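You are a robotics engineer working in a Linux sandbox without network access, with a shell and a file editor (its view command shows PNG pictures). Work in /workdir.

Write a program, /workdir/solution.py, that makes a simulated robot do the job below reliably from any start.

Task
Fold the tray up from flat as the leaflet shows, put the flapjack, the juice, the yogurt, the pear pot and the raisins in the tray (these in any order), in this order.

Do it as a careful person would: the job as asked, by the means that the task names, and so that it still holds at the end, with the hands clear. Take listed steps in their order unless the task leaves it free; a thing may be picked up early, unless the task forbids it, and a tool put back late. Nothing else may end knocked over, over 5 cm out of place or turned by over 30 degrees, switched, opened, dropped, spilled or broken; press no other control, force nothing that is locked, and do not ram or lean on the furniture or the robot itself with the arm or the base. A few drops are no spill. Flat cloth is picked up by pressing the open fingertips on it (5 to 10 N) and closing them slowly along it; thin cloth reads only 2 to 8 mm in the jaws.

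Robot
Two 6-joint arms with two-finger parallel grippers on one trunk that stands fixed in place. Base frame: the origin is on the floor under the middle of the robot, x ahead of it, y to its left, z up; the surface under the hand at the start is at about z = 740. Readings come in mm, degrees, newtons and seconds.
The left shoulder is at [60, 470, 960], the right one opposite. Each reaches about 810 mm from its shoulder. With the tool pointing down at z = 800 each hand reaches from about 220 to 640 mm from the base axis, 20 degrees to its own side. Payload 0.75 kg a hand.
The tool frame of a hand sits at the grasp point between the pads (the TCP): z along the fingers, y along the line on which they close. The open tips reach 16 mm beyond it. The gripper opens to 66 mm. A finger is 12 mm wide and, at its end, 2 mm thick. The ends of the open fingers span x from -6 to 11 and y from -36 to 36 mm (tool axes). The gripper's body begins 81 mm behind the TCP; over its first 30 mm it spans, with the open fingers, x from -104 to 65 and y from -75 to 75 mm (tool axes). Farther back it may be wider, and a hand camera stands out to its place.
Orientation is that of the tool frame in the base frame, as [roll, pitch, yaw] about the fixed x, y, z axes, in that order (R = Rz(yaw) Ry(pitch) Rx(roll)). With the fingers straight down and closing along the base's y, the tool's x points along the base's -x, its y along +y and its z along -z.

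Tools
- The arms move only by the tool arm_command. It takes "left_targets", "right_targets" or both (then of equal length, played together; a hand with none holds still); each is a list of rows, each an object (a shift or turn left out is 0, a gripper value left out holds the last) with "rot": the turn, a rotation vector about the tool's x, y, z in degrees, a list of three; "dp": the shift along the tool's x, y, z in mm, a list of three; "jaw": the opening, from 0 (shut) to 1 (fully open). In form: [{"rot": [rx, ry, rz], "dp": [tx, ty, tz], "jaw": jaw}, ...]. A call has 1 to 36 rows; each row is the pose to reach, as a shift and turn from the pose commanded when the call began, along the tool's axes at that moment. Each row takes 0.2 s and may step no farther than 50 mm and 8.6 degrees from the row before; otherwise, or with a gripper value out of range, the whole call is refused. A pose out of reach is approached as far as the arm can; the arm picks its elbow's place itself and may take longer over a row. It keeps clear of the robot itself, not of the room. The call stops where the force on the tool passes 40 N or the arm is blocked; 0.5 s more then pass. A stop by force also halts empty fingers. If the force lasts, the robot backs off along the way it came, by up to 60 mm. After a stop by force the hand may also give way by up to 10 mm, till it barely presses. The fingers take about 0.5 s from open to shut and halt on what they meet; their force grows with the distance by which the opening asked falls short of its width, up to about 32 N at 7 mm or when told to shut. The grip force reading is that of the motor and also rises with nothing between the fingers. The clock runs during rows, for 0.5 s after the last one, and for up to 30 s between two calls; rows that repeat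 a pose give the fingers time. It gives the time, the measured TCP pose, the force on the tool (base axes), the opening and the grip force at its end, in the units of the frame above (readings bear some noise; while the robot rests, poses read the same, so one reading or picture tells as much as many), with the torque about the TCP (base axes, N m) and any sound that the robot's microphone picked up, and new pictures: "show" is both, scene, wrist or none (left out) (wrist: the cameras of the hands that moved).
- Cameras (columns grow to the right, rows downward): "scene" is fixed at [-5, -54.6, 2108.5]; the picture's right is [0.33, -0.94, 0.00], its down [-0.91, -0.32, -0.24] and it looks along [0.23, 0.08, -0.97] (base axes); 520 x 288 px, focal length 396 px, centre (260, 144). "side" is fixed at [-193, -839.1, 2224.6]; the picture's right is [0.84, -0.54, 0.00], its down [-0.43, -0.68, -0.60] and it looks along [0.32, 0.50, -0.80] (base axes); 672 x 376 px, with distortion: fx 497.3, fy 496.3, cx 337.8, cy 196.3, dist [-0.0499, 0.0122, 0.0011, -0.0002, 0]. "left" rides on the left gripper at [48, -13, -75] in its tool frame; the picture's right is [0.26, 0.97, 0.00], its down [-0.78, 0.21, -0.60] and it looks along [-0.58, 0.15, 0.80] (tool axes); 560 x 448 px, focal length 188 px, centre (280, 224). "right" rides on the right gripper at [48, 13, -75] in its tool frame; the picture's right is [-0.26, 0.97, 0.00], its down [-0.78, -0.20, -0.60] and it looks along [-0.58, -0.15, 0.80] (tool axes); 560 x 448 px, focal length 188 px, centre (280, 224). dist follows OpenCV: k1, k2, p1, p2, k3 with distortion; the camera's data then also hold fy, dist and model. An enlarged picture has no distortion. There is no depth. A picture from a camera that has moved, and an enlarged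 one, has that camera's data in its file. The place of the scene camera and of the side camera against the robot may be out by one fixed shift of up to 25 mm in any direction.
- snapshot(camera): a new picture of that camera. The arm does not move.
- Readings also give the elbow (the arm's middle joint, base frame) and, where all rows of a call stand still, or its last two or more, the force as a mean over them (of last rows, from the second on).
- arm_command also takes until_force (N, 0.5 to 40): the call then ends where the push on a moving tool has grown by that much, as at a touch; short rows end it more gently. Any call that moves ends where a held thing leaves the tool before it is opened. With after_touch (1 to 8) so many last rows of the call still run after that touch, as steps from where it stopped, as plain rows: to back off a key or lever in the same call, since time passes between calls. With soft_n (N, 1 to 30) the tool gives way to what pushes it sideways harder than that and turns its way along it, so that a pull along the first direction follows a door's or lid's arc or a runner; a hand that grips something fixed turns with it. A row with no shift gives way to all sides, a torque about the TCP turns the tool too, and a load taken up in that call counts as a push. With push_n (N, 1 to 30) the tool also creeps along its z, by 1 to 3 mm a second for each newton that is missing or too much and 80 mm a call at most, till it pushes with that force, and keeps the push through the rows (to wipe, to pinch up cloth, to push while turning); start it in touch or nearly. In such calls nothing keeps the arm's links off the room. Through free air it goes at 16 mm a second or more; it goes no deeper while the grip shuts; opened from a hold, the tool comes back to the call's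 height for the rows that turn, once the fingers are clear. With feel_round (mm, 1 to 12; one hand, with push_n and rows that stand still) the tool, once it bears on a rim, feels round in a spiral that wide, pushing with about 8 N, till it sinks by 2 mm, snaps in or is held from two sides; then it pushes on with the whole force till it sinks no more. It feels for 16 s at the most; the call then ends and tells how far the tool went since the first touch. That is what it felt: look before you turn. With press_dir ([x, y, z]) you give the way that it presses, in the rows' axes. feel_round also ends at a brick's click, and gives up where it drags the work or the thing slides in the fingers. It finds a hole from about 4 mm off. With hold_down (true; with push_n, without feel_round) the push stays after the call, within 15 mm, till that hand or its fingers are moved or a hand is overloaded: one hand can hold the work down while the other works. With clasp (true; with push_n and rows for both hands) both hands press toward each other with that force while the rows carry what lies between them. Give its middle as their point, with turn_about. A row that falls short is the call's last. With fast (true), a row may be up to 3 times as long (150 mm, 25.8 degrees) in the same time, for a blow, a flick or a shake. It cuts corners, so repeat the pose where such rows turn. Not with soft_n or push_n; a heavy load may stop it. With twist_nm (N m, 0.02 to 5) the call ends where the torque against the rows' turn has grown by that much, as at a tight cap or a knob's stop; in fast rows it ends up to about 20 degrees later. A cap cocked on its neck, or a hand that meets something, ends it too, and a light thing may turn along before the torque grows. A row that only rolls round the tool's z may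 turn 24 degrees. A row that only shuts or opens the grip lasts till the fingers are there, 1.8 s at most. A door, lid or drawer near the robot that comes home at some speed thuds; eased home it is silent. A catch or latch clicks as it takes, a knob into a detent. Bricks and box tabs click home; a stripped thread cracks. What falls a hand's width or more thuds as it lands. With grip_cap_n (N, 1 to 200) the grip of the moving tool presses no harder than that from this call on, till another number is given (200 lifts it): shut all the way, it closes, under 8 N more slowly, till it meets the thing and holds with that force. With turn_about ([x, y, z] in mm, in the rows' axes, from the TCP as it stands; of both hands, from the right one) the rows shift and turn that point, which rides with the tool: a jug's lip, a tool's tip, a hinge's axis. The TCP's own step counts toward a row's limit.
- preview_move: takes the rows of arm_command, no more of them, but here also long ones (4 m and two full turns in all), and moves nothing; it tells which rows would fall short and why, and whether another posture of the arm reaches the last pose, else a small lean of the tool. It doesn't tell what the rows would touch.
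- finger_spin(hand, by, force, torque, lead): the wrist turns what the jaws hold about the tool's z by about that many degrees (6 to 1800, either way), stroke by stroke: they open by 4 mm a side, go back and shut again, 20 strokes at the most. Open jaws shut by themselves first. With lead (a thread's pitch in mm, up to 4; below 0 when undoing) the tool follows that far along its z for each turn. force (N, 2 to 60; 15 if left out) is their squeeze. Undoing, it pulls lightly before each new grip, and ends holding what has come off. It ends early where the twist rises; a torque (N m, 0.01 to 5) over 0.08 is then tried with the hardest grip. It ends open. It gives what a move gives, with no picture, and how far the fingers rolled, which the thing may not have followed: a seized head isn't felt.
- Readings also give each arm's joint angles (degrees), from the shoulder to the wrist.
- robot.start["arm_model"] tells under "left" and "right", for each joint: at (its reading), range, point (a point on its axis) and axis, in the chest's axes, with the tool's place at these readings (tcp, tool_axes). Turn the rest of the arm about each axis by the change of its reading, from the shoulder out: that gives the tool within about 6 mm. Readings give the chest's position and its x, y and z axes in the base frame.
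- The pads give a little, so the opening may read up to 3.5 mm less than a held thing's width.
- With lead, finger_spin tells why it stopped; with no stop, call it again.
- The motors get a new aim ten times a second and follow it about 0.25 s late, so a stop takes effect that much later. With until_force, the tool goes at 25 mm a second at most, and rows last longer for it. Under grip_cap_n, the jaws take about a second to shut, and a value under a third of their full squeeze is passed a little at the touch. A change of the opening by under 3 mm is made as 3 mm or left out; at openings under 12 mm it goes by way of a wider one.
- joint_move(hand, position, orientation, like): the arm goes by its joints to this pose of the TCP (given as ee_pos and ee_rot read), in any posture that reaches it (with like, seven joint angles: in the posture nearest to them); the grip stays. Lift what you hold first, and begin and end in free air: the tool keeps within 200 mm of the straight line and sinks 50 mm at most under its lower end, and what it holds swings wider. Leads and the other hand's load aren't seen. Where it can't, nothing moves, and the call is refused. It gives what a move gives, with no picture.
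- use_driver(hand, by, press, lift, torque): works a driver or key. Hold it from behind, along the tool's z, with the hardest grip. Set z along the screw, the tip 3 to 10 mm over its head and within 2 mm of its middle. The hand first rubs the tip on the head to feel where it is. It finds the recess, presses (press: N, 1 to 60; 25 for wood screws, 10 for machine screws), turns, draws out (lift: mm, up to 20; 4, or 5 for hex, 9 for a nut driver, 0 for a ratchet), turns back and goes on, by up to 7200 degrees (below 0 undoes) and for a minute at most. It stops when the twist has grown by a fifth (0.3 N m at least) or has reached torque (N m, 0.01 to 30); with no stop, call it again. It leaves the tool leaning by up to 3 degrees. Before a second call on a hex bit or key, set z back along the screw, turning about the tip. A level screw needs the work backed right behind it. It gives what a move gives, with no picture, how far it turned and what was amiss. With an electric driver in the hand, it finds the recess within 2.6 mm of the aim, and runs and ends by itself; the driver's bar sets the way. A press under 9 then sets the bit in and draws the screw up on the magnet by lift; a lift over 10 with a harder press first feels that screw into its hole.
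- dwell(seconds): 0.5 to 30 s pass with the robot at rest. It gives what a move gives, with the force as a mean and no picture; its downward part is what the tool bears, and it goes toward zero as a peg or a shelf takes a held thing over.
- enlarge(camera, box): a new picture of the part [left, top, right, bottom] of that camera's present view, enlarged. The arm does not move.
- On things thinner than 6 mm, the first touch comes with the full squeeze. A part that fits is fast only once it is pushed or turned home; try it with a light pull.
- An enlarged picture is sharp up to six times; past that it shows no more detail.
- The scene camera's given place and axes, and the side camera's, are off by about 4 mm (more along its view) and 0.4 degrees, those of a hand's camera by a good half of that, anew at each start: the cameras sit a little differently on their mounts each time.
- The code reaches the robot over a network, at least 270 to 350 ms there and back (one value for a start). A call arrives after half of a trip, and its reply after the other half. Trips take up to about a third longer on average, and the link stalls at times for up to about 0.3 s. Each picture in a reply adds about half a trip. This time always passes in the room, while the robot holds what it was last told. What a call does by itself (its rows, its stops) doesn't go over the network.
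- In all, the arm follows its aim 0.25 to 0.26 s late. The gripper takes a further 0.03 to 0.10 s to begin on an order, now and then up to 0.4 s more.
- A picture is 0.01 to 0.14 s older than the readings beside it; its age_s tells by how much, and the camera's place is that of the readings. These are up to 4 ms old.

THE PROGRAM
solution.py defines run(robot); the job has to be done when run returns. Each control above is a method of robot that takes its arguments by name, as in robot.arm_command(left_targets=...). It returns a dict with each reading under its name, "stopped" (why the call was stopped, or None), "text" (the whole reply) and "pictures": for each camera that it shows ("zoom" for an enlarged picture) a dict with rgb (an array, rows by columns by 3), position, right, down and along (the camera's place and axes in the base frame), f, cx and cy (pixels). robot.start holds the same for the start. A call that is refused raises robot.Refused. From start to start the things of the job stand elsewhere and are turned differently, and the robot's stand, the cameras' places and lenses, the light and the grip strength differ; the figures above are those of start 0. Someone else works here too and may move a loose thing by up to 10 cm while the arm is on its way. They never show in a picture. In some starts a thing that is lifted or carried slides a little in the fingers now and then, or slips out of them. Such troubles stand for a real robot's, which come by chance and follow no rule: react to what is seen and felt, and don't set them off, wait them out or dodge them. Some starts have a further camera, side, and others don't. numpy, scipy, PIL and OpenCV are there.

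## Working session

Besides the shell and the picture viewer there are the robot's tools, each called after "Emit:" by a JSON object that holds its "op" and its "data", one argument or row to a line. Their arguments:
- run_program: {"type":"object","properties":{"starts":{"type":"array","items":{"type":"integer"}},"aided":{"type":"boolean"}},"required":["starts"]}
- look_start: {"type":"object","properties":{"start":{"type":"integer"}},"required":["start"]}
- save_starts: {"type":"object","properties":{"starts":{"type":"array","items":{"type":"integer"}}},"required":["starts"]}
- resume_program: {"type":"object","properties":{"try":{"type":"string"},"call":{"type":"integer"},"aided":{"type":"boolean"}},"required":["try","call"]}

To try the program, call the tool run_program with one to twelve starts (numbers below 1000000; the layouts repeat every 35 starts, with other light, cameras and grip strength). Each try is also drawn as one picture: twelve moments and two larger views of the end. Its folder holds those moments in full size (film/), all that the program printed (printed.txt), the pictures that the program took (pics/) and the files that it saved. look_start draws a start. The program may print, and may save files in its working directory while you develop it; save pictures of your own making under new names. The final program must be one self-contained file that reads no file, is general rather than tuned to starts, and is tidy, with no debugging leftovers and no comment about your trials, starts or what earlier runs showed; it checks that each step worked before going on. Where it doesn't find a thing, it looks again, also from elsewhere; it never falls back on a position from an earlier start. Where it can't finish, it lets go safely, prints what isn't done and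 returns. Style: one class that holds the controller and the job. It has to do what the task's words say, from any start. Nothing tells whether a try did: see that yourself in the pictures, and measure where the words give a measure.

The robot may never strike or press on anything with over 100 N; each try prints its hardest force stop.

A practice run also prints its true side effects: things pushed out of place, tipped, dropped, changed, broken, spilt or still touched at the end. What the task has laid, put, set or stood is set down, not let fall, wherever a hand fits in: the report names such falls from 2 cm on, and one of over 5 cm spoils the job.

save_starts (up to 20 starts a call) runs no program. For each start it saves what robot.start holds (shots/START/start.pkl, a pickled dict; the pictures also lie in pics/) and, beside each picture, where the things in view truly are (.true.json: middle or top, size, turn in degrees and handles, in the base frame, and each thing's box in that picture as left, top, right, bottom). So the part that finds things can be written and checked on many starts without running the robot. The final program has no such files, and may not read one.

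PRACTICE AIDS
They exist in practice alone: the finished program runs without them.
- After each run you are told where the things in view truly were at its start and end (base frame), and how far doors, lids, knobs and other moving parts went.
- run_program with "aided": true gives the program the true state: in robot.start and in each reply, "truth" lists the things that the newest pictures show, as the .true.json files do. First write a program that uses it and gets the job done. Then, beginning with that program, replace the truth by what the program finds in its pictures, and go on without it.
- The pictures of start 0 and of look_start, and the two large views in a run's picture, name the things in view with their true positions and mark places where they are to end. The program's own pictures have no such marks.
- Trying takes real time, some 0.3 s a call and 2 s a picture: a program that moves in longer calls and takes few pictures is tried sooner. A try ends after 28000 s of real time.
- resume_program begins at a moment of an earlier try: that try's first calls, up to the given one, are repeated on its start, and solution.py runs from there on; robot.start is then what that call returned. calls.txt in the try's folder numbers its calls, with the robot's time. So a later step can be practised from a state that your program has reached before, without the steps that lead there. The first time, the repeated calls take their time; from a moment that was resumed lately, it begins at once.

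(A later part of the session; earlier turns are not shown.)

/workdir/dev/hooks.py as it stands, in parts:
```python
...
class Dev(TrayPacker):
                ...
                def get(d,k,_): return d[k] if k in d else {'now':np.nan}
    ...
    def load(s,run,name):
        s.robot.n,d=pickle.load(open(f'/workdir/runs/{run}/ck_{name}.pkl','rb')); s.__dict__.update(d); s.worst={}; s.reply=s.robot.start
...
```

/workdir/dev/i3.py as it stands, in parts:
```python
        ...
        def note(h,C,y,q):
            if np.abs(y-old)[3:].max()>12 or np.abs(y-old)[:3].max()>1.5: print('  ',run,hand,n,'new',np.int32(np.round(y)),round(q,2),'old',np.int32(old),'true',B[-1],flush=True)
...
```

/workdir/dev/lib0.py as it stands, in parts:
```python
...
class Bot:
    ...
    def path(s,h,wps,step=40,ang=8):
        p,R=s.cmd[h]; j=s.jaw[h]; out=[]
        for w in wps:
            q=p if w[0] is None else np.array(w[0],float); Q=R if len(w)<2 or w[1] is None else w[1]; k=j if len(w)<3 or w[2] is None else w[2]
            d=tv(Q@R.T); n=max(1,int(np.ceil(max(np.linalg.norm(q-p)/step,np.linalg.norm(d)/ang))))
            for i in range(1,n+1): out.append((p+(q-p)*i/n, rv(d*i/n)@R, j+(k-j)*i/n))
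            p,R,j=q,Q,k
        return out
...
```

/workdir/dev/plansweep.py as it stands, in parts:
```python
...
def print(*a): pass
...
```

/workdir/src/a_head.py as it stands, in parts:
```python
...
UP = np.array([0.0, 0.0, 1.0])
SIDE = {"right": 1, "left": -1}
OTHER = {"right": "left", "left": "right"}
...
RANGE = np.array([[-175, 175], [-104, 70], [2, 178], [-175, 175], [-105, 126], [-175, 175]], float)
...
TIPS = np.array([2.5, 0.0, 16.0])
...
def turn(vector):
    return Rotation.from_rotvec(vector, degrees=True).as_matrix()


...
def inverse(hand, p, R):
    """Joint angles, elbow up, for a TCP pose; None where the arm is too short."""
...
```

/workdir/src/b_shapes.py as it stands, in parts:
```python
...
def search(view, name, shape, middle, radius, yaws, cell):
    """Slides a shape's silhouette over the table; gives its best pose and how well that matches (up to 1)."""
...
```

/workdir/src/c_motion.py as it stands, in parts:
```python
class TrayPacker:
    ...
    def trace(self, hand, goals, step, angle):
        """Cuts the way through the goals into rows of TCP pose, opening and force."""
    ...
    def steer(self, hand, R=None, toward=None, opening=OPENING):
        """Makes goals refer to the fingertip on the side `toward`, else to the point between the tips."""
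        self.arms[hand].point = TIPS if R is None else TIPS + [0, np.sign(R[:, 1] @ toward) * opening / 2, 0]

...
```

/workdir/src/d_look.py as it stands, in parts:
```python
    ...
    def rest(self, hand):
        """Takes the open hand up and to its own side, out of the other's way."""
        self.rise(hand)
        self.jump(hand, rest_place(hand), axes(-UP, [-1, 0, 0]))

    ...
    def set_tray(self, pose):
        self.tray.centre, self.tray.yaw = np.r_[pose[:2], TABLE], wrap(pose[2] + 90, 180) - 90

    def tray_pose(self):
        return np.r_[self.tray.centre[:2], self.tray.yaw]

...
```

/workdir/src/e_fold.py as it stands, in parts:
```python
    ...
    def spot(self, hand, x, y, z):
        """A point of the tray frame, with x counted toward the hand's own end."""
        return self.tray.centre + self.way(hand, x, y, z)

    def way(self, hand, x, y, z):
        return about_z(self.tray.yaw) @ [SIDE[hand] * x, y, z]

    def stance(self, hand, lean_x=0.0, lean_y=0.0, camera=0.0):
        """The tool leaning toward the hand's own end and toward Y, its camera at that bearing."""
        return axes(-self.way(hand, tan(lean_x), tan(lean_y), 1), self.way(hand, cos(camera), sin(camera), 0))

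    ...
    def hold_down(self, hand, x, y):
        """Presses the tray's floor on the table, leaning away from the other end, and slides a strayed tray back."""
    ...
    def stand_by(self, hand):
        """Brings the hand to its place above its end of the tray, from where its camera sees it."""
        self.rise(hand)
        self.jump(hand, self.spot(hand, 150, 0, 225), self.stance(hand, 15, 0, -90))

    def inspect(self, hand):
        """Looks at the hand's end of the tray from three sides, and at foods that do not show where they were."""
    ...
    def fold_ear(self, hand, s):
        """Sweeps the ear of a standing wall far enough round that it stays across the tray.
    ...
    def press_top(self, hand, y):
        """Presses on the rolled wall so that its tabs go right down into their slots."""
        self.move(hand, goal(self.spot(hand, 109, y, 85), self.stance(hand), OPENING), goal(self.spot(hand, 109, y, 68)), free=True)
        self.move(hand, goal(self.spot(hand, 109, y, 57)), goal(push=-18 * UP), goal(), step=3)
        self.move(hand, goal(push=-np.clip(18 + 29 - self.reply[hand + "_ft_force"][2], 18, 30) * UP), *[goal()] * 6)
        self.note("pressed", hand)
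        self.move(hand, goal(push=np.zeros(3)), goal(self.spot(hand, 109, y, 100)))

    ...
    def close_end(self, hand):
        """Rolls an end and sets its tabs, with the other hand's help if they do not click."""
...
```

View /workdir/v/m.png

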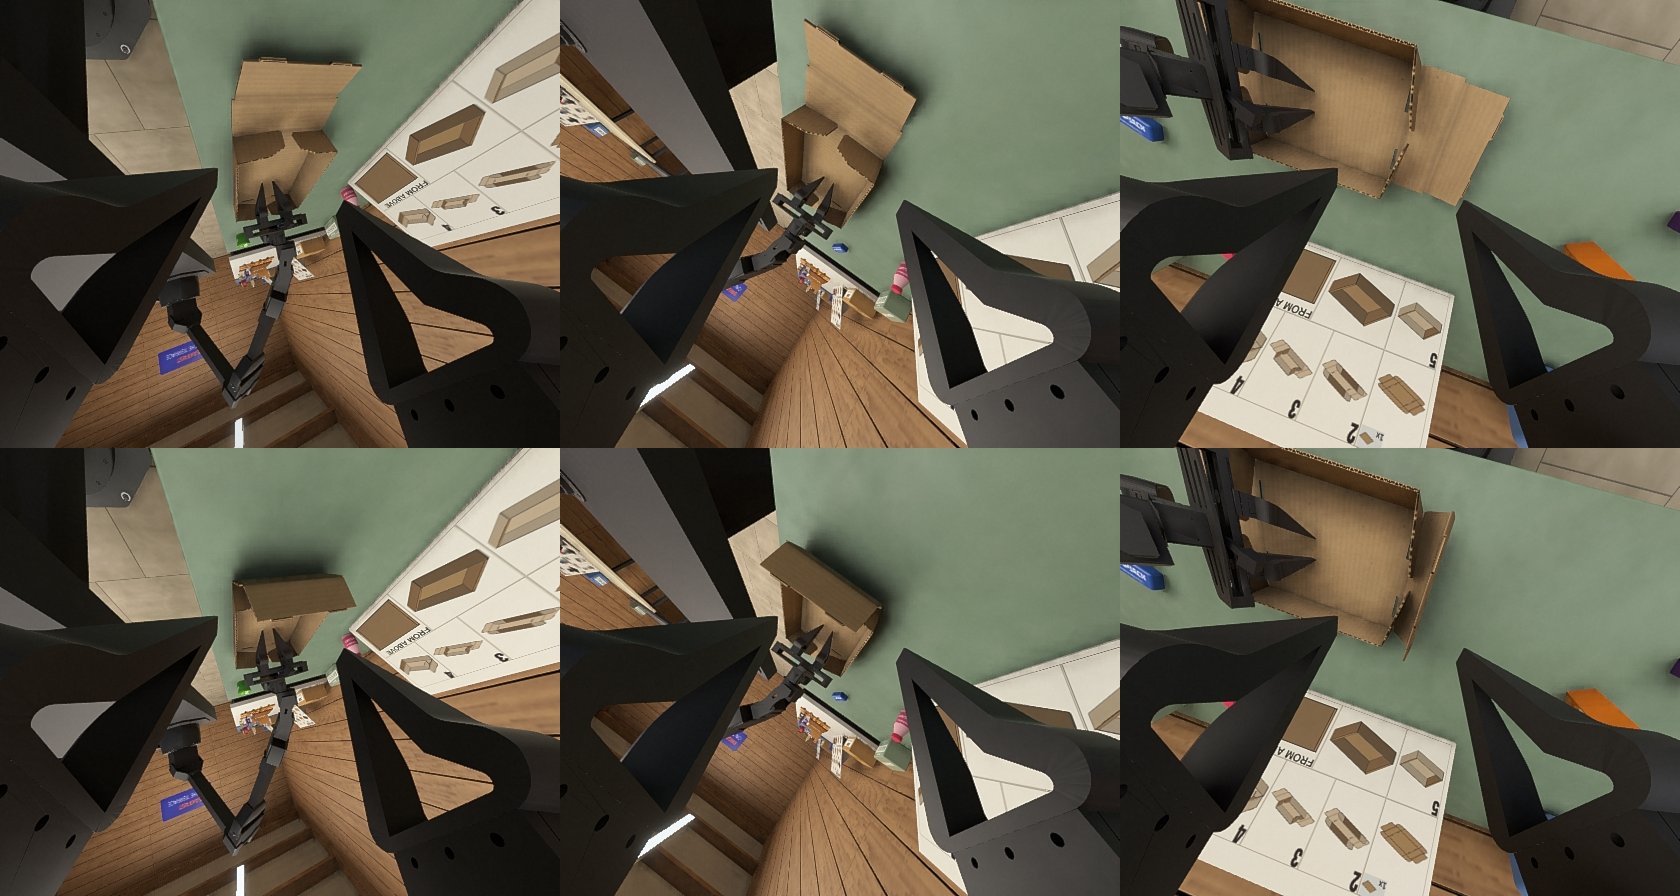

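Emit:
{"op": "run_program", "data": {
  "starts": [134,132],
  "aided": true
}}

```text
start 134: the program ran to its end; ended at 1251 s after 599 calls; force stops 0; side effects: none; picture: runs/082_start134/film.png
truly, at the start (base frame, mm): tray middle [452.0, -85.0, 741.0], turned -84.0 degrees; flapjack middle [586.0, -369.0, 751.0], turned 67.0 degrees; tray inside top [456.0, -85.0, 743.0], turned -84.0 degrees; juice middle [607.0, 260.0, 792.0], turned 30.0 degrees; yogurt middle [689.0, -225.0, 783.0], turned -146.0 degrees; pear pot middle [366.0, -298.0, 764.0], turned -88.0 degrees; raisins middle [362.0, 374.0, 776.0], turned 109.0 degrees; tray left front ear middle [336.0, 48.0, 741.0], turned to 0.0 degrees (shut 90.0, open 0.0); tray left inner wall middle [432.0, 113.0, 741.0], turned to 0.0 degrees (shut 90.0, open 0.0); tray left wall top middle [435.0, 84.0, 741.0], turned to 0.0 degrees (shut 90.0, open 0.0); tray left outer wall middle [438.0, 54.0, 741.0], turned to 0.0 degrees (shut 90.0, open 0.0); tray right front ear middle [365.0, -239.0, 741.0], turned to 0.0 degrees (shut 90.0, open 0.0); tray right outer wall middle [466.0, -224.0, 741.0], turned to 0.0 degrees (shut 90.0, open 0.0); tray front wall middle [349.0, -95.0, 741.0], turned to 0.0 degrees (shut 90.0, open 0.0); tray right wall top middle [469.0, -254.0, 741.0], turned to 0.0 degrees (shut 90.0, open 0.0); tray right inner wall middle [472.0, -283.0, 741.0], turned to 0.0 degrees (shut 90.0, open 0.0)
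truly, at the end (base frame, mm): tray middle [390.0, -36.0, 741.0], turned -93.0 degrees; flapjack middle [389.0, -38.0, 754.0], turned -2.0 degrees; tray inside top [394.0, -37.0, 743.0], turned -93.0 degrees; juice middle [360.0, 16.0, 795.0], turned 87.0 degrees; yogurt middle [356.0, -90.0, 786.0], turned 6.0 degrees; pear pot middle [414.0, -94.0, 767.0], turned -132.0 degrees; raisins middle [422.0, 12.0, 779.0], turned 88.0 degrees; tray right wall top middle [385.0, -146.0, 794.0], turned to 91.0 degrees (shut 90.0, open 0.0); tray right outer wall middle [385.0, -150.0, 768.0], turned to 89.5 degrees (shut 90.0, open 0.0); tray right front ear middle [343.0, -144.0, 767.0], turned to 89.6 degrees (shut 90.0, open 0.0); tray right inner wall middle [385.0, -143.0, 768.0], turned to 88.3 degrees (shut 90.0, open 0.0); tray right back ear middle [427.0, -148.0, 767.0], turned to 89.6 degrees (shut 90.0, open 0.0); tray left wall top middle [396.0, 74.0, 795.0], turned to 86.6 degrees (shut 90.0, open 0.0); tray left front ear middle [353.0, 76.0, 767.0], turned to 89.6 degrees (shut 90.0, open 0.0); tray left outer wall middle [396.0, 77.0, 768.0], turned to 89.5 degrees (shut 90.0, open 0.0); tray left inner wall middle [396.0, 70.0, 769.0], turned to 92.6 degrees (shut 90.0, open 0.0)
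truly, parts that move: tray left front ear turns from 90 (shut) to 0 (open) degrees: 0 at the start, -25.9 to 139.2 on the way, 89.6 at the end; tray left inner wall turns from 90 (shut) to 0 (open) degrees: 0 at the start, 0 to 134 on the way, 92.6 at the end; tray left wall top turns from 90 (shut) to 0 (open) degrees: 0 at the start, 0 to 88.1 on the way, 86.6 at the end; tray left outer wall turns from 90 (shut) to 0 (open) degrees: 0 at the start, 0 to 90.7 on the way, 89.5 at the end; tray right front ear turns from 90 (shut) to 0 (open) degrees: 0 at the start, -49.9 to 140.9 on the way, 89.6 at the end; tray right outer wall turns from 90 (shut) to 0 (open) degrees: 0 at the start, 0 to 90.5 on the way, 89.5 at the end; tray front wall turns from 90 (shut) to 0 (open) degrees: 0 at the start, 0 to 152.1 on the way, 89.4 at the end; tray right wall top turns from 90 (shut) to 0 (open) degrees: 0 at the start, 0 to 99.5 on the way, 91 at the end

start 132: the program ran to its end; ended at 1224 s after 605 calls; force stops 1, the hardest at 40 N; side effects: none; picture: runs/082_start132/film.png
truly, at the start (base frame, mm): tray middle [409.0, -243.0, 741.0], turned -57.0 degrees; flapjack middle [380.0, -602.0, 751.0], turned 102.0 degrees; tray inside top [413.0, -241.0, 743.0], turned -57.0 degrees; juice middle [230.0, 170.0, 792.0], turned -96.0 degrees; yogurt middle [260.0, -460.0, 783.0], turned -173.0 degrees; pear pot middle [370.0, -457.0, 764.0], turned 58.0 degrees; raisins middle [356.0, 271.0, 776.0], turned 121.0 degrees; tray left inner wall middle [301.0, -75.0, 741.0], turned to 0.0 degrees (shut 90.0, open 0.0); tray left wall top middle [317.0, -100.0, 741.0], turned to 0.0 degrees (shut 90.0, open 0.0); tray left outer wall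 middle [333.0, -125.0, 741.0], turned to 0.0 degrees (shut 90.0, open 0.0); tray front wall middle [323.0, -299.0, 741.0], turned to 0.0 degrees (shut 90.0, open 0.0); tray left back ear middle [416.0, -66.0, 741.0], turned to 0.0 degrees (shut 90.0, open 0.0); tray right front ear middle [402.0, -419.0, 741.0], turned to 0.0 degrees (shut 90.0, open 0.0); tray left front ear middle [245.0, -177.0, 741.0], turned to 0.0 degrees (shut 90.0, open 0.0); tray right outer wall middle [485.0, -360.0, 741.0], turned to 0.0 degrees (shut 90.0, open 0.0); tray right wall top middle [501.0, -385.0, 741.0], turned to 0.0 degrees (shut 90.0, open 0.0)
truly, at the end (base frame, mm): tray middle [389.0, -42.0, 741.0], turned -91.0 degrees; flapjack middle [391.0, -43.0, 754.0], turned 180.0 degrees; tray inside top [393.0, -42.0, 743.0], turned -91.0 degrees; juice middle [358.0, 16.0, 795.0], turned -90.0 degrees; yogurt middle [360.0, -97.0, 786.0], turned -170.0 degrees; pear pot middle [413.0, -99.0, 767.0], turned 13.0 degrees; raisins middle [423.0, 11.0, 779.0], turned 88.0 degrees; tray right wall top middle [387.0, -152.0, 794.0], turned to 91.7 degrees (shut 90.0, open 0.0); tray right outer wall middle [387.0, -156.0, 768.0], turned to 89.5 degrees (shut 90.0, open 0.0); tray right front ear middle [345.0, -152.0, 767.0], turned to 89.6 degrees (shut 90.0, open 0.0); tray right inner wall middle [387.0, -148.0, 768.0], turned to 87.5 degrees (shut 90.0, open 0.0); tray right back ear middle [429.0, -153.0, 767.0], turned to 89.6 degrees (shut 90.0, open 0.0); tray left wall top middle [390.0, 68.0, 794.0], turned to 91.2 degrees (shut 90.0, open 0.0); tray left outer wall middle [390.0, 71.0, 768.0], turned to 89.5 degrees (shut 90.0, open 0.0); tray left front ear middle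 [348.0, 69.0, 767.0], turned to 89.6 degrees (shut 90.0, open 0.0); tray left inner wall middle [390.0, 64.0, 768.0], turned to 88.0 degrees (shut 90.0, open 0.0)
truly, parts that move: tray left inner wall turns from 90 (shut) to 0 (open) degrees: 0 at the start, 0 to 109.3 on the way, 88 at the end; tray left wall top turns from 90 (shut) to 0 (open) degrees: 0 at the start, 0 to 98.5 on the way, 91.2 at the end; tray left outer wall turns from 90 (shut) to 0 (open) degrees: 0 at the start, 0 to 90.5 on the way, 89.5 at the end; tray front wall turns from 90 (shut) to 0 (open) degrees: 0 at the start, 0 to 152.8 on the way, 89.4 at the end; tray left back ear turns from 90 (shut) to 0 (open) degrees: 0 at the start, -43.5 to 139.7 on the way, 89.6 at the end; tray right front ear turns from 90 (shut) to 0 (open) degrees: 0 at the start, -52.1 to 141.5 on the way, 89.6 at the end; tray left front ear turns from 90 (shut) to 0 (open) degrees: 0 at the start, -27.5 to 138.6 on the way, 89.6 at the end; tray right outer wall turns from 90 (shut) to 0 (open) degrees: 0 at the start, 0 to 90.5 on the way, 89.5 at the end
```

```bash
cd /workdir && grep -E "INSPECT|STEP|SETBACK|!!|HEIGHT" runs/082_start134/dbg.txt | cut -c1-170 | tail -42; echo; grep -B6 -A4 "SETBACK" runs/082_start132/dbg.txt | cut -c1-220; echo; echo lowest qualities; grep -h "^INSPECT" runs/08[02]_*/dbg.txt | python3 -c "
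import sys,re
q=sorted(float(re.search(r'\] ([0-9.]+) \[',l).group(1)) for l in sys.stdin); print(len(q),q[:40])"
```

```text
STEP lift_ear ('right', 1)
INSPECT right 162 [397.2 -45.2 -91.8] 0.68 [-3 16  0  1 -2  2  2] [395.0, -41.0] -92.0 [-0 ? 0 0 0 -0 ?] t 279.9
STEP start_wall ('right', 1)
INSPECT right 176 [396.3 -45.6 -92.2] 0.65 [17 16 -1  1 -2  1  2] [394.0, -41.0] -92.0 [21 ? 0 0 -0 1 ?] t 312.2
STEP raise_wall ('right', 1)
INSPECT right 194 [395.7 -45.8 -92.7] 0.56 [ 88 -10  -1   1  -2   1   2] [393.0, -42.0] -93.0 [87 ? 0 0 -0 1 ?] t 363.4
INSPECT right 206 [394.6 -44.1 -92.6] 0.55 [ 87 -10  -2   1  -2   2   2] [392.0, -40.0] -93.0 [87 -10 0 ? 0 1 ?] t 388.0
STEP lift_ear ('right', -1)
INSPECT right 219 [395.9 -42.5 -93.3] 0.51 [ 89 -10   0  16  -2   3   2] [392.0, -38.0] -93.0 [87 -10 -0 ? 0 1 ?] t 415.6
STEP start_wall ('right', -1)
INSPECT right 233 [395.1 -42.2 -92.7] 0.56 [ 88 -10  22  18  -2   2   3] [392.0, -38.0] -93.0 [87 -10 22 ? -0 1 ?] t 447.9
STEP raise_wall ('right', -1)
INSPECT right 251 [395.2 -41.  -92.2] 0.61 [ 87 -10  92 -26  -1   0   1] [393.0, -37.0] -92.0 [87 -10 90 ? 0 1 ?] t 498.4
STEP fold_ear ('right', 1)
INSPECT right 263 [395.3 -41.2 -92.2] 0.63 [ 77  84  92 -26  -1   1   1] [393.0, -37.0] -92.0 [82 78 90 ? 0 1 ?] t 532.3
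STEP fold_ear ('right', -1)
INSPECT right 275 [395.3 -41.5 -92.2] 0.66 [76 84 86 84 -1  1  1] [393.0, -37.0] -92.0 [81 78 86 80 0 ? ?] t 565.1
INSPECT left 287 [395.7 -43.1 -92.4] 0.75 [ 81 -14  86 -26   1  -1   0] [392.0, -39.0] -92.0 [81 -13 86 ? 0 ? ?] t 591.7
STEP fold_ear ('left', 1)
INSPECT left 299 [395.9 -43.5 -92.4] 0.74 [ 79  84  85 -26   1  -1  -1] [392.0, -39.0] -92.0 [79 80 86 ? 0 ? ?] t 624.9
STEP fold_ear ('left', -1)
INSPECT left 311 [396.  -43.6 -92.4] 0.76 [80 84 84 85  0  0  0] [391.0, -40.0] -92.0 [79 80 84 79 ? ? ?] t 658.0
STEP lift_flap ('left',)
INSPECT left 324 [396.  -45.  -92.6] 0.78 [80 83 84 84  0 16  7] [391.0, -41.0] -93.0 [79 80 84 79 ? ? ?] t 685.4
STEP raise_end ('left',)
INSPECT left 343 [396.5 -47.1 -93. ] 0.79 [79 84 82 84 49 15 30] [392.0, -43.0] -93.0 [79 80 83 82 ? ? 35] t 724.7
STEP lock_end ('left',)
   !! 371 heard: click, click
INSPECT left 391 [397.1 -44.5 -93. ] 0.74 [91 85 87 86 90 90 90] [392.0, -40.0] -93.0 [88 ? 88 ? 90 ? 96] t 819.9
HEIGHT 2
INSPECT left 403 [397.2 -44.5 -93. ] 0.73 [91 86 87 86 90 90 90] [392.0, -40.0] -93.0 [88 ? 88 ? 90 ? 92] t 847.1
INSPECT right 415 [393.2 -42.4 -93. ] 0.67 [89 84 89 84 -2  1  2] [391.0, -38.0] -93.0 [88 78 88 80 ? ? ?] t 873.4
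STEP lift_flap ('right',)
INSPECT right 428 [393.4 -41.  -92.7] 0.66 [90 84 89 84 -1 18  6] [391.0, -36.0] -93.0 [88 78 88 80 ? ? ?] t 900.2
STEP raise_end ('right',)
INSPECT right 447 [394.1 -41.5 -92.6] 0.67 [91 84 88 81 49 40 27] [391.0, -36.0] -93.0 [88 86 88 86 ? ? 5] t 939.7
STEP lock_end ('right',)
   !! 458 heard: click, click
INSPECT right 468 [392.7 -40.4 -92.7] 0.7 [91 85 90 86 91 90 90] [390.0, -35.0] -93.0 [89 ? 89 ? 90 ? 98] t 982.0
HEIGHT 2
INSPECT right 480 [393.1 -40.3 -92.6] 0.7 [92 86 90 86 91 90 90] [390.0, -35.0] -93.0 [89 ? 89 ? 90 ? 88] t 1008.9
SETBACK the tray has been moved

383 square    l tip [73.7 73.6 31.3] err [  3.7  -4.4 -10.7] F [-2.2  7.5  3. ] w 66.0 bw=92 fw=83 lbe=89 lfe=81 liw=17 low=49 lwt=8 rbe=79 rfe=80 
387 square    l tip [ 68.1 -76.   45.5] err [-1.9  2.   3.5] F [ 3.3 -6.8 -3.2] w 66.0 bw=89 fw=92 lfe=89 liw=17 low=48 lwt=8 rbe=79 rfe=80 
394 low       l tip [99.8 -0.1 15. ] err [-3.2 -0.1  4. ] F [ 4.3 -3.4  3.9] w 30.2 bw=89 fw=91 lbe=90 lfe=90 liw=55 low=89 lwt=98 rbe=79 rfe=80 
396 pinched   l tip [109.6   0.3  15.4] err [-0.2  0.3  3.4] F [-0.7  0.6  5.5] w 8.4 bw=88 fw=91 lbe=90 lfe=90 liw=109 low=90 lwt=71 rbe=79 rfe=80 
   !! 398 heard: click, click
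   !! 398 stopped in row 7 (left hand): the force on the tool passed its limit at 40 N (the readings are from after the stop); the commanded pose is now the measured one
SETBACK a move ended early: stopped in row 7 (left hand): the force on the tool passed its limit at 40 N (the readings are from after the stop); the commanded pose is now the measured one
INSPECT left 407 [387.2 -44.9 -91.4] 0.77 [92 87 91 86 91 89 90] [391.0, -44.0] -91.0 [88 ? 91 ? 90 82 98] t 821.6
INSPECT left 419 [386.2 -45.4 -91.4] 0.75 [91 86 90 86 91 89 90] [390.0, -45.0] -91.0 [88 ? 91 ? 90 82 98] t 844.2
STEP lock_end ('left',)
423 pressed   l tip [109.1  -1.1  56.2] err [ 0.1 -1.1 -0.8] F [-7.2  8.3 31.7] w 65.2 bw=88 fw=91 lbe=90 lfe=90 liw=88 low=89 lwt=91 rbe=79 rfe=80 

lowest qualities
267 [0.5, 0.51, 0.51, 0.51, 0.54, 0.54, 0.54, 0.54, 0.55, 0.56, 0.56, 0.57, 0.58, 0.59, 0.6, 0.61, 0.61, 0.62, 0.62, 0.63, 0.63, 0.63, 0.63, 0.63, 0.64, 0.64, 0.65, 0.65, 0.65, 0.65, 0.65, 0.65, 0.65, 0.65, 0.65, 0.66, 0.66, 0.66, 0.66, 0.66]
```

```bash
cd /workdir && cat dev/sweep.py dev/fake.py; grep -B8 -A8 "tray has been moved" runs/082_start134/dbg.txt | cut -c1-220 | head -40
```

```text
import numpy as np,sys
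sys.path.insert(0,'/workdir')
P=np.load('/tmp/swept.npy'); xs=np.arange(180,720,30); ys=np.arange(570,-661,-30)
print('   y\\x',*[f'{x:4d}' for x in xs])
for y in ys:
    row=[]
    for x in xs:
        m=(np.abs(P[:,0]-x)<=15)&(np.abs(P[:,1]-y)<=15)
        z=P[m,2].min()-740 if m.any() else 999
        row.append(f'{z:4.0f}' if z<150 else '   .')
    print(f'{y:6d}',*row)
import os,sys; os.environ['FAKE']='1'
import numpy as np, pickle
sys.path.insert(0,'/workdir'); os.chdir('/tmp')
import solution as S
from scipy.spatial.transform import Rotation
class Fake:
    class Refused(Exception): pass
    def __init__(s):
        s.start=pickle.load(open('/workdir/shots/31/start.pkl','rb')); s.st=dict(s.start); s.st['text']=''
        s.T=[dict(name='tray',centre=[float(os.environ.get('X',395)),float(os.environ.get('Y',-45)),741],yaw=float(os.environ.get('A',-90)),tilt=0)]; s.start['truth']=s.T; s.t=0
    def put(s,h,p,R): s.st[h+'_ee_pos']=list(p); s.st[h+'_ee_rot']=list(Rotation.from_matrix(R).as_euler('xyz',degrees=True))
    def joint_move(s,hand,position,orientation,like): s.put(hand,position,Rotation.from_euler('xyz',orientation,degrees=True).as_matrix()); s.cmd=getattr(s,'cmd',{}); s.cmd[hand]=(np.array(position),Rotation.from_euler('xyz',orientation,degrees=True).as_matrix()); s.t+=3; return dict(s.st)
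    def arm_command(s,**kw):
        for h in('left','right'):
            if h+'_targets' in kw:
                r=kw[h+'_targets'][-1]; p,R=s.cmd[h]; s.cmd[h]=(p+R@r['dp'],R@S.turn(r['rot'])); s.put(h,*s.cmd[h]); n=len(kw[h+'_targets'])
        s.t+=.2*n+.9; return dict(s.st)
    def dwell(s,seconds): s.t+=seconds; return dict(s.st)
    def snapshot(s,camera): return dict(truth=s.T,pictures=s.start['pictures'],text='')
    def enlarge(s,**k): return {}
S.Dev.quiet=True; f=Fake(); S.run(f); print('time',f.t)
537 down    err [-0.9 -2.3  5. ] y 0.8 z 46.6 w 23.6 6.7
  seen raisins [425.1   8.1 776. ] 88 1.0 0.92 true [422.0, 12.0, 779.0] 88.0 0
CARRY yogurt 541
PLAN yogurt right w 42 lean 30 gcost 35 cost 45 from [ 690.7 -231.2  783. ] to [353.2 -94.3 785.8] spin 150 lift 25 85 t 1137.7
551 held    err [-3.1  0.1 -6.5] y 2.2 z 25.4 w 40.4 5.5
FOLLOW right [392.8 -41.1 -92.7] [(array([414.4, -41.4, -92.5]), 0.67, 181), (array([262.8,  78.9, -47.7]), 0.0, 0)] 38869 32053
555 low     err [ 0.6  0.  -0.3] y -0.4 z 37.1 w 40.5 5.4
556 down    err [1.1 0.8 4.2] y -0.2 z 28.1 w 40.5 5.8
SETBACK the tray has been moved
FOLLOW right [414.4 -41.4 -92.5] [(array([393.6, -42. , -92.8]), 0.97, 202), (array([393.6, -42. , -92.8]), 0.97, 201)] 23488 23488
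CARRY yogurt 561
PLAN yogurt right w 42 lean 30 gcost 32 cost 41 from [ 694.2 -228.3  783. ] to [360.  -95.4 785.8] spin 150 lift 25 85 t 1180.7
568 held    err [-2.2  0.6 -4.5] y -2.0 z 29.9 w 40.1 8.2
FOLLOW right [393.6 -42.  -92.8] [(array([394.5, -40.8, -92.7]), 0.66, 95), (array([394.5, -40.8, -92.7]), 0.66, 95)] 6064 6064
571 low     err [-0.2  0.1  1.5] y 0.2 z 46.1 w 40.1 8.5
572 down    err [0.1 0.6 3.8] y 0.5 z 35.0 w 40.1 8.2
  seen yogurt [359.7 -95.7 783. ] 0 1.0 0.89 true [356.0, -90.0, 786.0] 6.0 0
CARRY juice 576
PLAN juice left w 38 lean 0 gcost 3 cost 6 from [520.4 381.2 792.5] to [366.1  15.7 795.3] spin 57 lift 25 85 t 1212.7
586 held    err [ 0.8  0.5 -0.8] y 0.0 z 71.2 w 37.3 5.9
FOLLOW left [394.5 -40.8 -92.7] [(array([393.9, -40. , -92.6]), 0.88, 137), (array([393.9, -40. , -92.6]), 0.88, 137)] 24450 24450
589 low     err [-2.1 -0.8 -3.5] y 2.1 z 82.4 w 37.3 5.8
590 down    err [-1.8 -1.9  0.6] y 1.7 z 73.1 w 37.4 6.4
  seen juice [362.7  14.5 792.5] 89 1.0 0.84 true [360.0, 16.0, 795.0] 87.0 0
FOLLOW right [393.9 -40.  -92.6] [(array([393.2, -41.3, -92.8]), 0.97, 204), (array([393.2, -41.3, -92.8]), 0.97, 204)] 16307 16307
END {'flapjack', 'pear pot', 'yogurt', 'juice', 'raisins'} the tray has been moved 1250.5
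```

```bash
cd /workdir && cat > dev/reach.py <<'EOF'
import sys,glob,pickle,re
src=''.join(open(f).read() for f in sorted(glob.glob('/workdir/src/*.py')))
src='\n'.join(l for l in src.split('\n') if not re.match(r'\s*(self\.note(_[a-z]+)?\(|print\("(STEP|SETBACK|HEIGHT|MOVED|FOLLOW|DRAG)")',l))
exec(src)
np.set_printoptions(precision=0, suppress=True, linewidth=200, legacy="1.25")
L=src.split('\n')
class R0:
    class Refused(Exception): pass
    start=pickle.load(open('/workdir/shots/31/start.pkl','rb'))
class J(TrayPacker):
    def rec(s,hand,p,R):
        f=sys._getframe(2)
        while f.f_code.co_name in('move','squeeze','slide_tray'): f=f.f_back
        reach=605.9-np.linalg.norm(p-200*R[:,2]-[60,-470*SIDE[hand],960]); q=inverse(hand,p,R)
        jm=np.min(np.minimum(q-RANGE[:,0],RANGE[:,1]-q)) if q is not None else 99
        k=(s.tag,f.f_code.co_name,hand,f.f_lineno); s.w[k]=np.minimum(s.w.get(k,[999,999,999]),[reach,jm,q[4] if q is not None else 99])
    def true_pose(s,hand): return s.arms[hand].aim if hasattr(s.arms[hand],'aim') else super().true_pose(hand)
    def jump(s,hand,tip,R): s.rec(hand,tip-R@TIPS,R); s.arms[hand].aim=(tip-R@TIPS,R); s.arms[hand].push=np.zeros(3)
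    def move(s,hand,*goals,free=False,step=30.,angle=6.,**o):
        rows=s.trace(hand,goals,30,10)
        for p,R,_,_ in rows: s.rec(hand,p,R)
        a=s.arms[hand]; a.aim,a.jaw,a.push=rows[-1][:2],rows[-1][2],rows[-1][3]; s.reply[hand+'_grip_width']=a.jaw
    def grip(s,hand,opening,force=200): s.arms[hand].jaw=opening; s.reply[hand+'_grip_width']=opening
    def wait(s,t): pass
    def look(s,c): return None
    def against_table(s,v): return v
    def measure_folds(s,*a): pass
    def working_pose(s): return s.tray_pose()
def sweep(x,y,a):
    j=J(R0); j.w={}; j.tag=''
    def at(tag,hand,place):
        j.set_tray(np.array([x,y,a])); j.tag=tag; j.stand_by(hand); j.hold_down(OTHER[hand],*place)
    for h in SIDE: j.rest(h)
    for s in(1,-1):
        for step in(j.lift_ear,j.start_wall,j.raise_wall):
            j.tray.folds['wall',s]=20; at(f'{step.__name__}{s}','right',(5,-20*s)); step('right',s); j.inspect('right')
    for h,s in product(SIDE,(1,-1)):
        at(f'ear{s}',h,(5,20) if h=='right' else (30,0)); j.fold_ear(h,s); j.inspect(h)
    for h in('left','right'):
        for step in(j.lift_flap,j.raise_end): at(step.__name__,h,(30,0)); step(h); j.inspect(h)
        at('close'+h[0],h,(30,0)); j.close_end(h)
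        for yy in(-38,38): j.press_top(h,yy)
        j.inspect(h); j.tray.locked.add(h)
    return j.w
if __name__=='__main__':
    P=[(398,-45,-90),(398,-45,-97),(398,-45,-83),(415,-45,-90),(398,-65,-90),(398,-25,-90),(360,-45,-90),(360,-65,-97),(360,-25,-83)]
    W=[sweep(*p) for p in P]; print(P)
    for k in W[0]:
        v=np.array([w.get(k,[999]*3) for w in W])
        if v[:,0].min()<12: print('reach',k,v[:,0],L[k[3]-1].strip()[:70])
        if v[:,1].min()<10: print('joint',k,v[:,1],L[k[3]-1].strip()[:70])
        if v[:,2].min()<8: print('q5',k,v[:,2],L[k[3]-1].strip()[:70])
EOF
python3 dev/reach.py
```

```text
[(398, -45, -90), (398, -45, -97), (398, -45, -83), (415, -45, -90), (398, -65, -90), (398, -25, -90), (360, -45, -90), (360, -65, -97), (360, -25, -83)]
reach ('lift_ear1', 'peel', 'right', 962) [21. 32. 10.  8. 34.  7. 48. 74. 23.] self.move(hand, *arc)
joint ('lift_ear1', 'peel', 'right', 962) [ 7. 11.  2.  1. 11.  1. 15. 21.  8.] self.move(hand, *arc)
reach ('lift_ear1', 'peel', 'right', 963) [21. 32. 10.  8. 34.  7. 48. 74. 23.] self.move(hand, goal(push=np.zeros(3)), goal(self.aimed(hand) + 20 * o
joint ('lift_ear1', 'peel', 'right', 963) [ 7. 11.  2.  1. 11.  1. 15. 21.  8.] self.move(hand, goal(push=np.zeros(3)), goal(self.aimed(hand) + 20 * o
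reach ('lift_ear1', 'rise', 'right', 1346) [19. 32.  6.  6. 31.  6. 46. 72. 20.] self.move(hand, goal(push=np.zeros(3)), goal(tip + min(60, TABLE + SAF
joint ('raise_wall1', 'raise_wall', 'right', 997) [ 8. 15.  2.  8.  6. 11.  9. 13.  6.] self.move(hand, *fork)
reach ('closel', 'square_wall', 'left', 1037) [12. -8. 32. -1. -1. 24. 39.  6. 72.] self.move(hand, goal(self.spot(hand, 70, 106 * s, 130), R, OPENING), g
joint ('closel', 'square_wall', 'left', 1037) [10. -1. 16.  5.  4. 14. 18.  8. 25.] self.move(hand, goal(self.spot(hand, 70, 106 * s, 130), R, OPENING), g
reach ('closel', 'square_wall', 'left', 1039) [26.  5. 46. 13. 13. 38. 54. 19. 87.] self.move(hand, goal(self.spot(hand, 70, 100 * s, 42), push=np.zeros(3
joint ('closel', 'square_wall', 'left', 1039) [11.  3. 17.  7.  6. 15. 19.  9. 26.] self.move(hand, goal(self.spot(hand, 70, 100 * s, 42), push=np.zeros(3
reach ('closel', 'rise', 'left', 1346) [15.  3. 28.  4. 15. 15. 38. 26. 51.] self.move(hand, goal(push=np.zeros(3)), goal(tip + min(60, TABLE + SAF
reach ('closer', 'rise', 'right', 1346) [15. 28.  3.  4. 15. 15. 38. 51. 26.] self.move(hand, goal(push=np.zeros(3)), goal(tip + min(60, TABLE + SAF
```

```bash
cd /workdir && cat > /tmp/r2.py <<'EOF'
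import sys; sys.path.insert(0,'/workdir/dev')
from reach import *
j=J(R0)
for pose in [(398,-45,-90),(398,-45,-83),(405,-25,-86)]:
    j.set_tray(np.array(pose)); print(pose)
    for s in (1,-1):
        for a in (20,60,90,100):
            R=j.stance('right',12,0,s*a); j.steer('right',j.stance('right',18,8*s),j.way('right',0,s,0))
            print('  fork',s,a,inverse('right',j.spot('right',95,84*s,41)-R@j.arms['right'].point,R))
    out=j.way('right',1,0,0); R=j.stance('right',3.5,0,-90); j.steer('right',R,out); axis=np.cross(out,UP); hinge=j.spot('right',110,97,1.4)
    for a in (0,30,45):
        Q=turn(a*30/45*axis)@R; print('  peel',a,inverse('right',hinge+turn(a*axis)@(72.5*out)-Q@j.arms['right'].point,Q))
EOF
python3 /tmp/r2.py; python3 - <<'EOF'
import pickle,glob,numpy as np
np.set_printoptions(precision=1,suppress=True,linewidth=200)
import sys; sys.path.insert(0,'/workdir')
O=[]
for f in sorted(glob.glob('/workdir/runs/0[78]*/ck_slid.pkl')):
    try: n,d=pickle.load(open(f,'rb'))
    except Exception as e: continue
    O.append(np.r_[d['arms']['right'].offsets,d['arms']['left'].offsets,d['tray'].centre[:2],d['tray'].yaw])
O=np.array(O); print(len(O)); print(O.min(0)); print(O.max(0)); print(O.std(0))
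EOF
grep -h " fork " runs/08*/dbg.txt | sed 's/.*w 6[0-9.]* //' | tr '\n' ';'
```

```text
(398, -45, -90)
  fork 1 20 [ 35.  38.  87.  13.  49. -83.]
  fork 1 60 [  33.   38.   86.   13.   49. -126.]
  fork 1 90 [  31.   40.   83.   13.   51. -157.]
  fork 1 100 [  31.   41.   82.   13.   52. -167.]
  fork -1 20 [ 44.  26. 109.  14.  37. -36.]
  fork -1 60 [ 43.  24. 114.  15.  34.   2.]
  fork -1 90 [ 45.  22. 118.  16.  32.  32.]
  fork -1 100 [ 45.  22. 119.  16.  32.  42.]
  peel 0 [31. 47. 77.  4. 55. 29.]
  peel 30 [ 38.  54.  57. -13.  79.  42.]
  peel 45 [ 42.  63.  41. -20.  94.  43.]
(398, -45, -83)
  fork 1 20 [ 35.  41.  81.  13.  53. -90.]
  fork 1 60 [  32.   42.   79.   13.   54. -133.]
  fork 1 90 [  31.   44.   75.   13.   56. -163.]
  fork 1 100 [  31.   45.   73.   13.   57. -173.]
  fork -1 20 [ 42.  28. 106.  15.  40. -46.]
  fork -1 60 [ 41.  25. 112.  17.  37.  -9.]
  fork -1 90 [ 41.  23. 116.  17.  35.  21.]
  fork -1 100 [ 42.  23. 117.  17.  35.  31.]
  peel 0 [31. 51. 68.  4. 60. 22.]
  peel 30 [ 39.  58.  49. -14.  81.  35.]
  peel 45 [ 42.  68.  31. -21.  97.  36.]
(405, -25, -86)
  fork 1 20 [ 36.  42.  78.  13.  54. -85.]
  fork 1 60 [  34.   43.   77.   13.   54. -128.]
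  fork 1 90 [  32.   45.   73.   13.   56. -158.]
  fork 1 100 [  32.   46.   71.   13.   57. -168.]
  fork -1 20 [ 44.  29. 103.  14.  41. -40.]
  fork -1 60 [ 43.  27. 108.  15.  38.  -2.]
  fork -1 90 [ 44.  25. 112.  16.  36.  28.]
  fork -1 100 [ 45.  25. 113.  16.  35.  38.]
  peel 0 [32. 52. 65.  4. 61. 27.]
  peel 30 [ 40.  62.  42. -13.  86.  38.]
  peel 45 None
25
[ -2.3  -0.7  -0.9  -4.2  -2.4  -4.3  -2.1  -0.7  -0.7  -3.9  -3.2  -6.1 384.2 -50.9 -94. ]
[  1.    0.8   0.8   4.7   3.9   4.6   1.7   0.3   0.6   4.    3.3   3.9 403.6 -38.6 -86.2]
[0.8 0.3 0.3 1.9 1.4 2.3 0.8 0.2 0.3 2.  1.7 2.8 4.4 3.5 1.6]
bw=90 rbe=-33 ;bw=90 fw=84 lbe=-26 rfe=-41 ;fw=90 lfe=-33 ;bw=90 fw=90 lbe=-33 rfe=-23 ;bw=88 rbe=-32 ;bw=87 fw=90 lbe=-13 rfe=-34 ;fw=88 lfe=-34 ;bw=89 fw=87 lbe=-36 rfe=-13 ;bw=84 rbe=-40 ;bw=85 fw=90 lbe=-8 rfe=-33 ;bw=88 rbe=-35 ;bw=87 fw=89 lbe=-13 rfe=-34 ;bw=87 rbe=-33 ;bw=87 fw=88 lbe=-13 rfe=-38 ;bw=84 rbe=-39 ;bw=87 fw=90 lbe=-13 rfe=-34 ;bw=86 rbe=-34 ;bw=87 fw=88 lbe=-13 rfe=-34 ;bw=88 rbe=-34 ;bw=89 fw=90 lbe=-19 rfe=-34 ;bw=89 rbe=-34 ;bw=89 fw=90 lbe=-20 rfe=-34 ;bw=88 rbe=-33 rwt=1 ;bw=87 fw=89 lbe=-13 rfe=-32 rwt=1 ;
```

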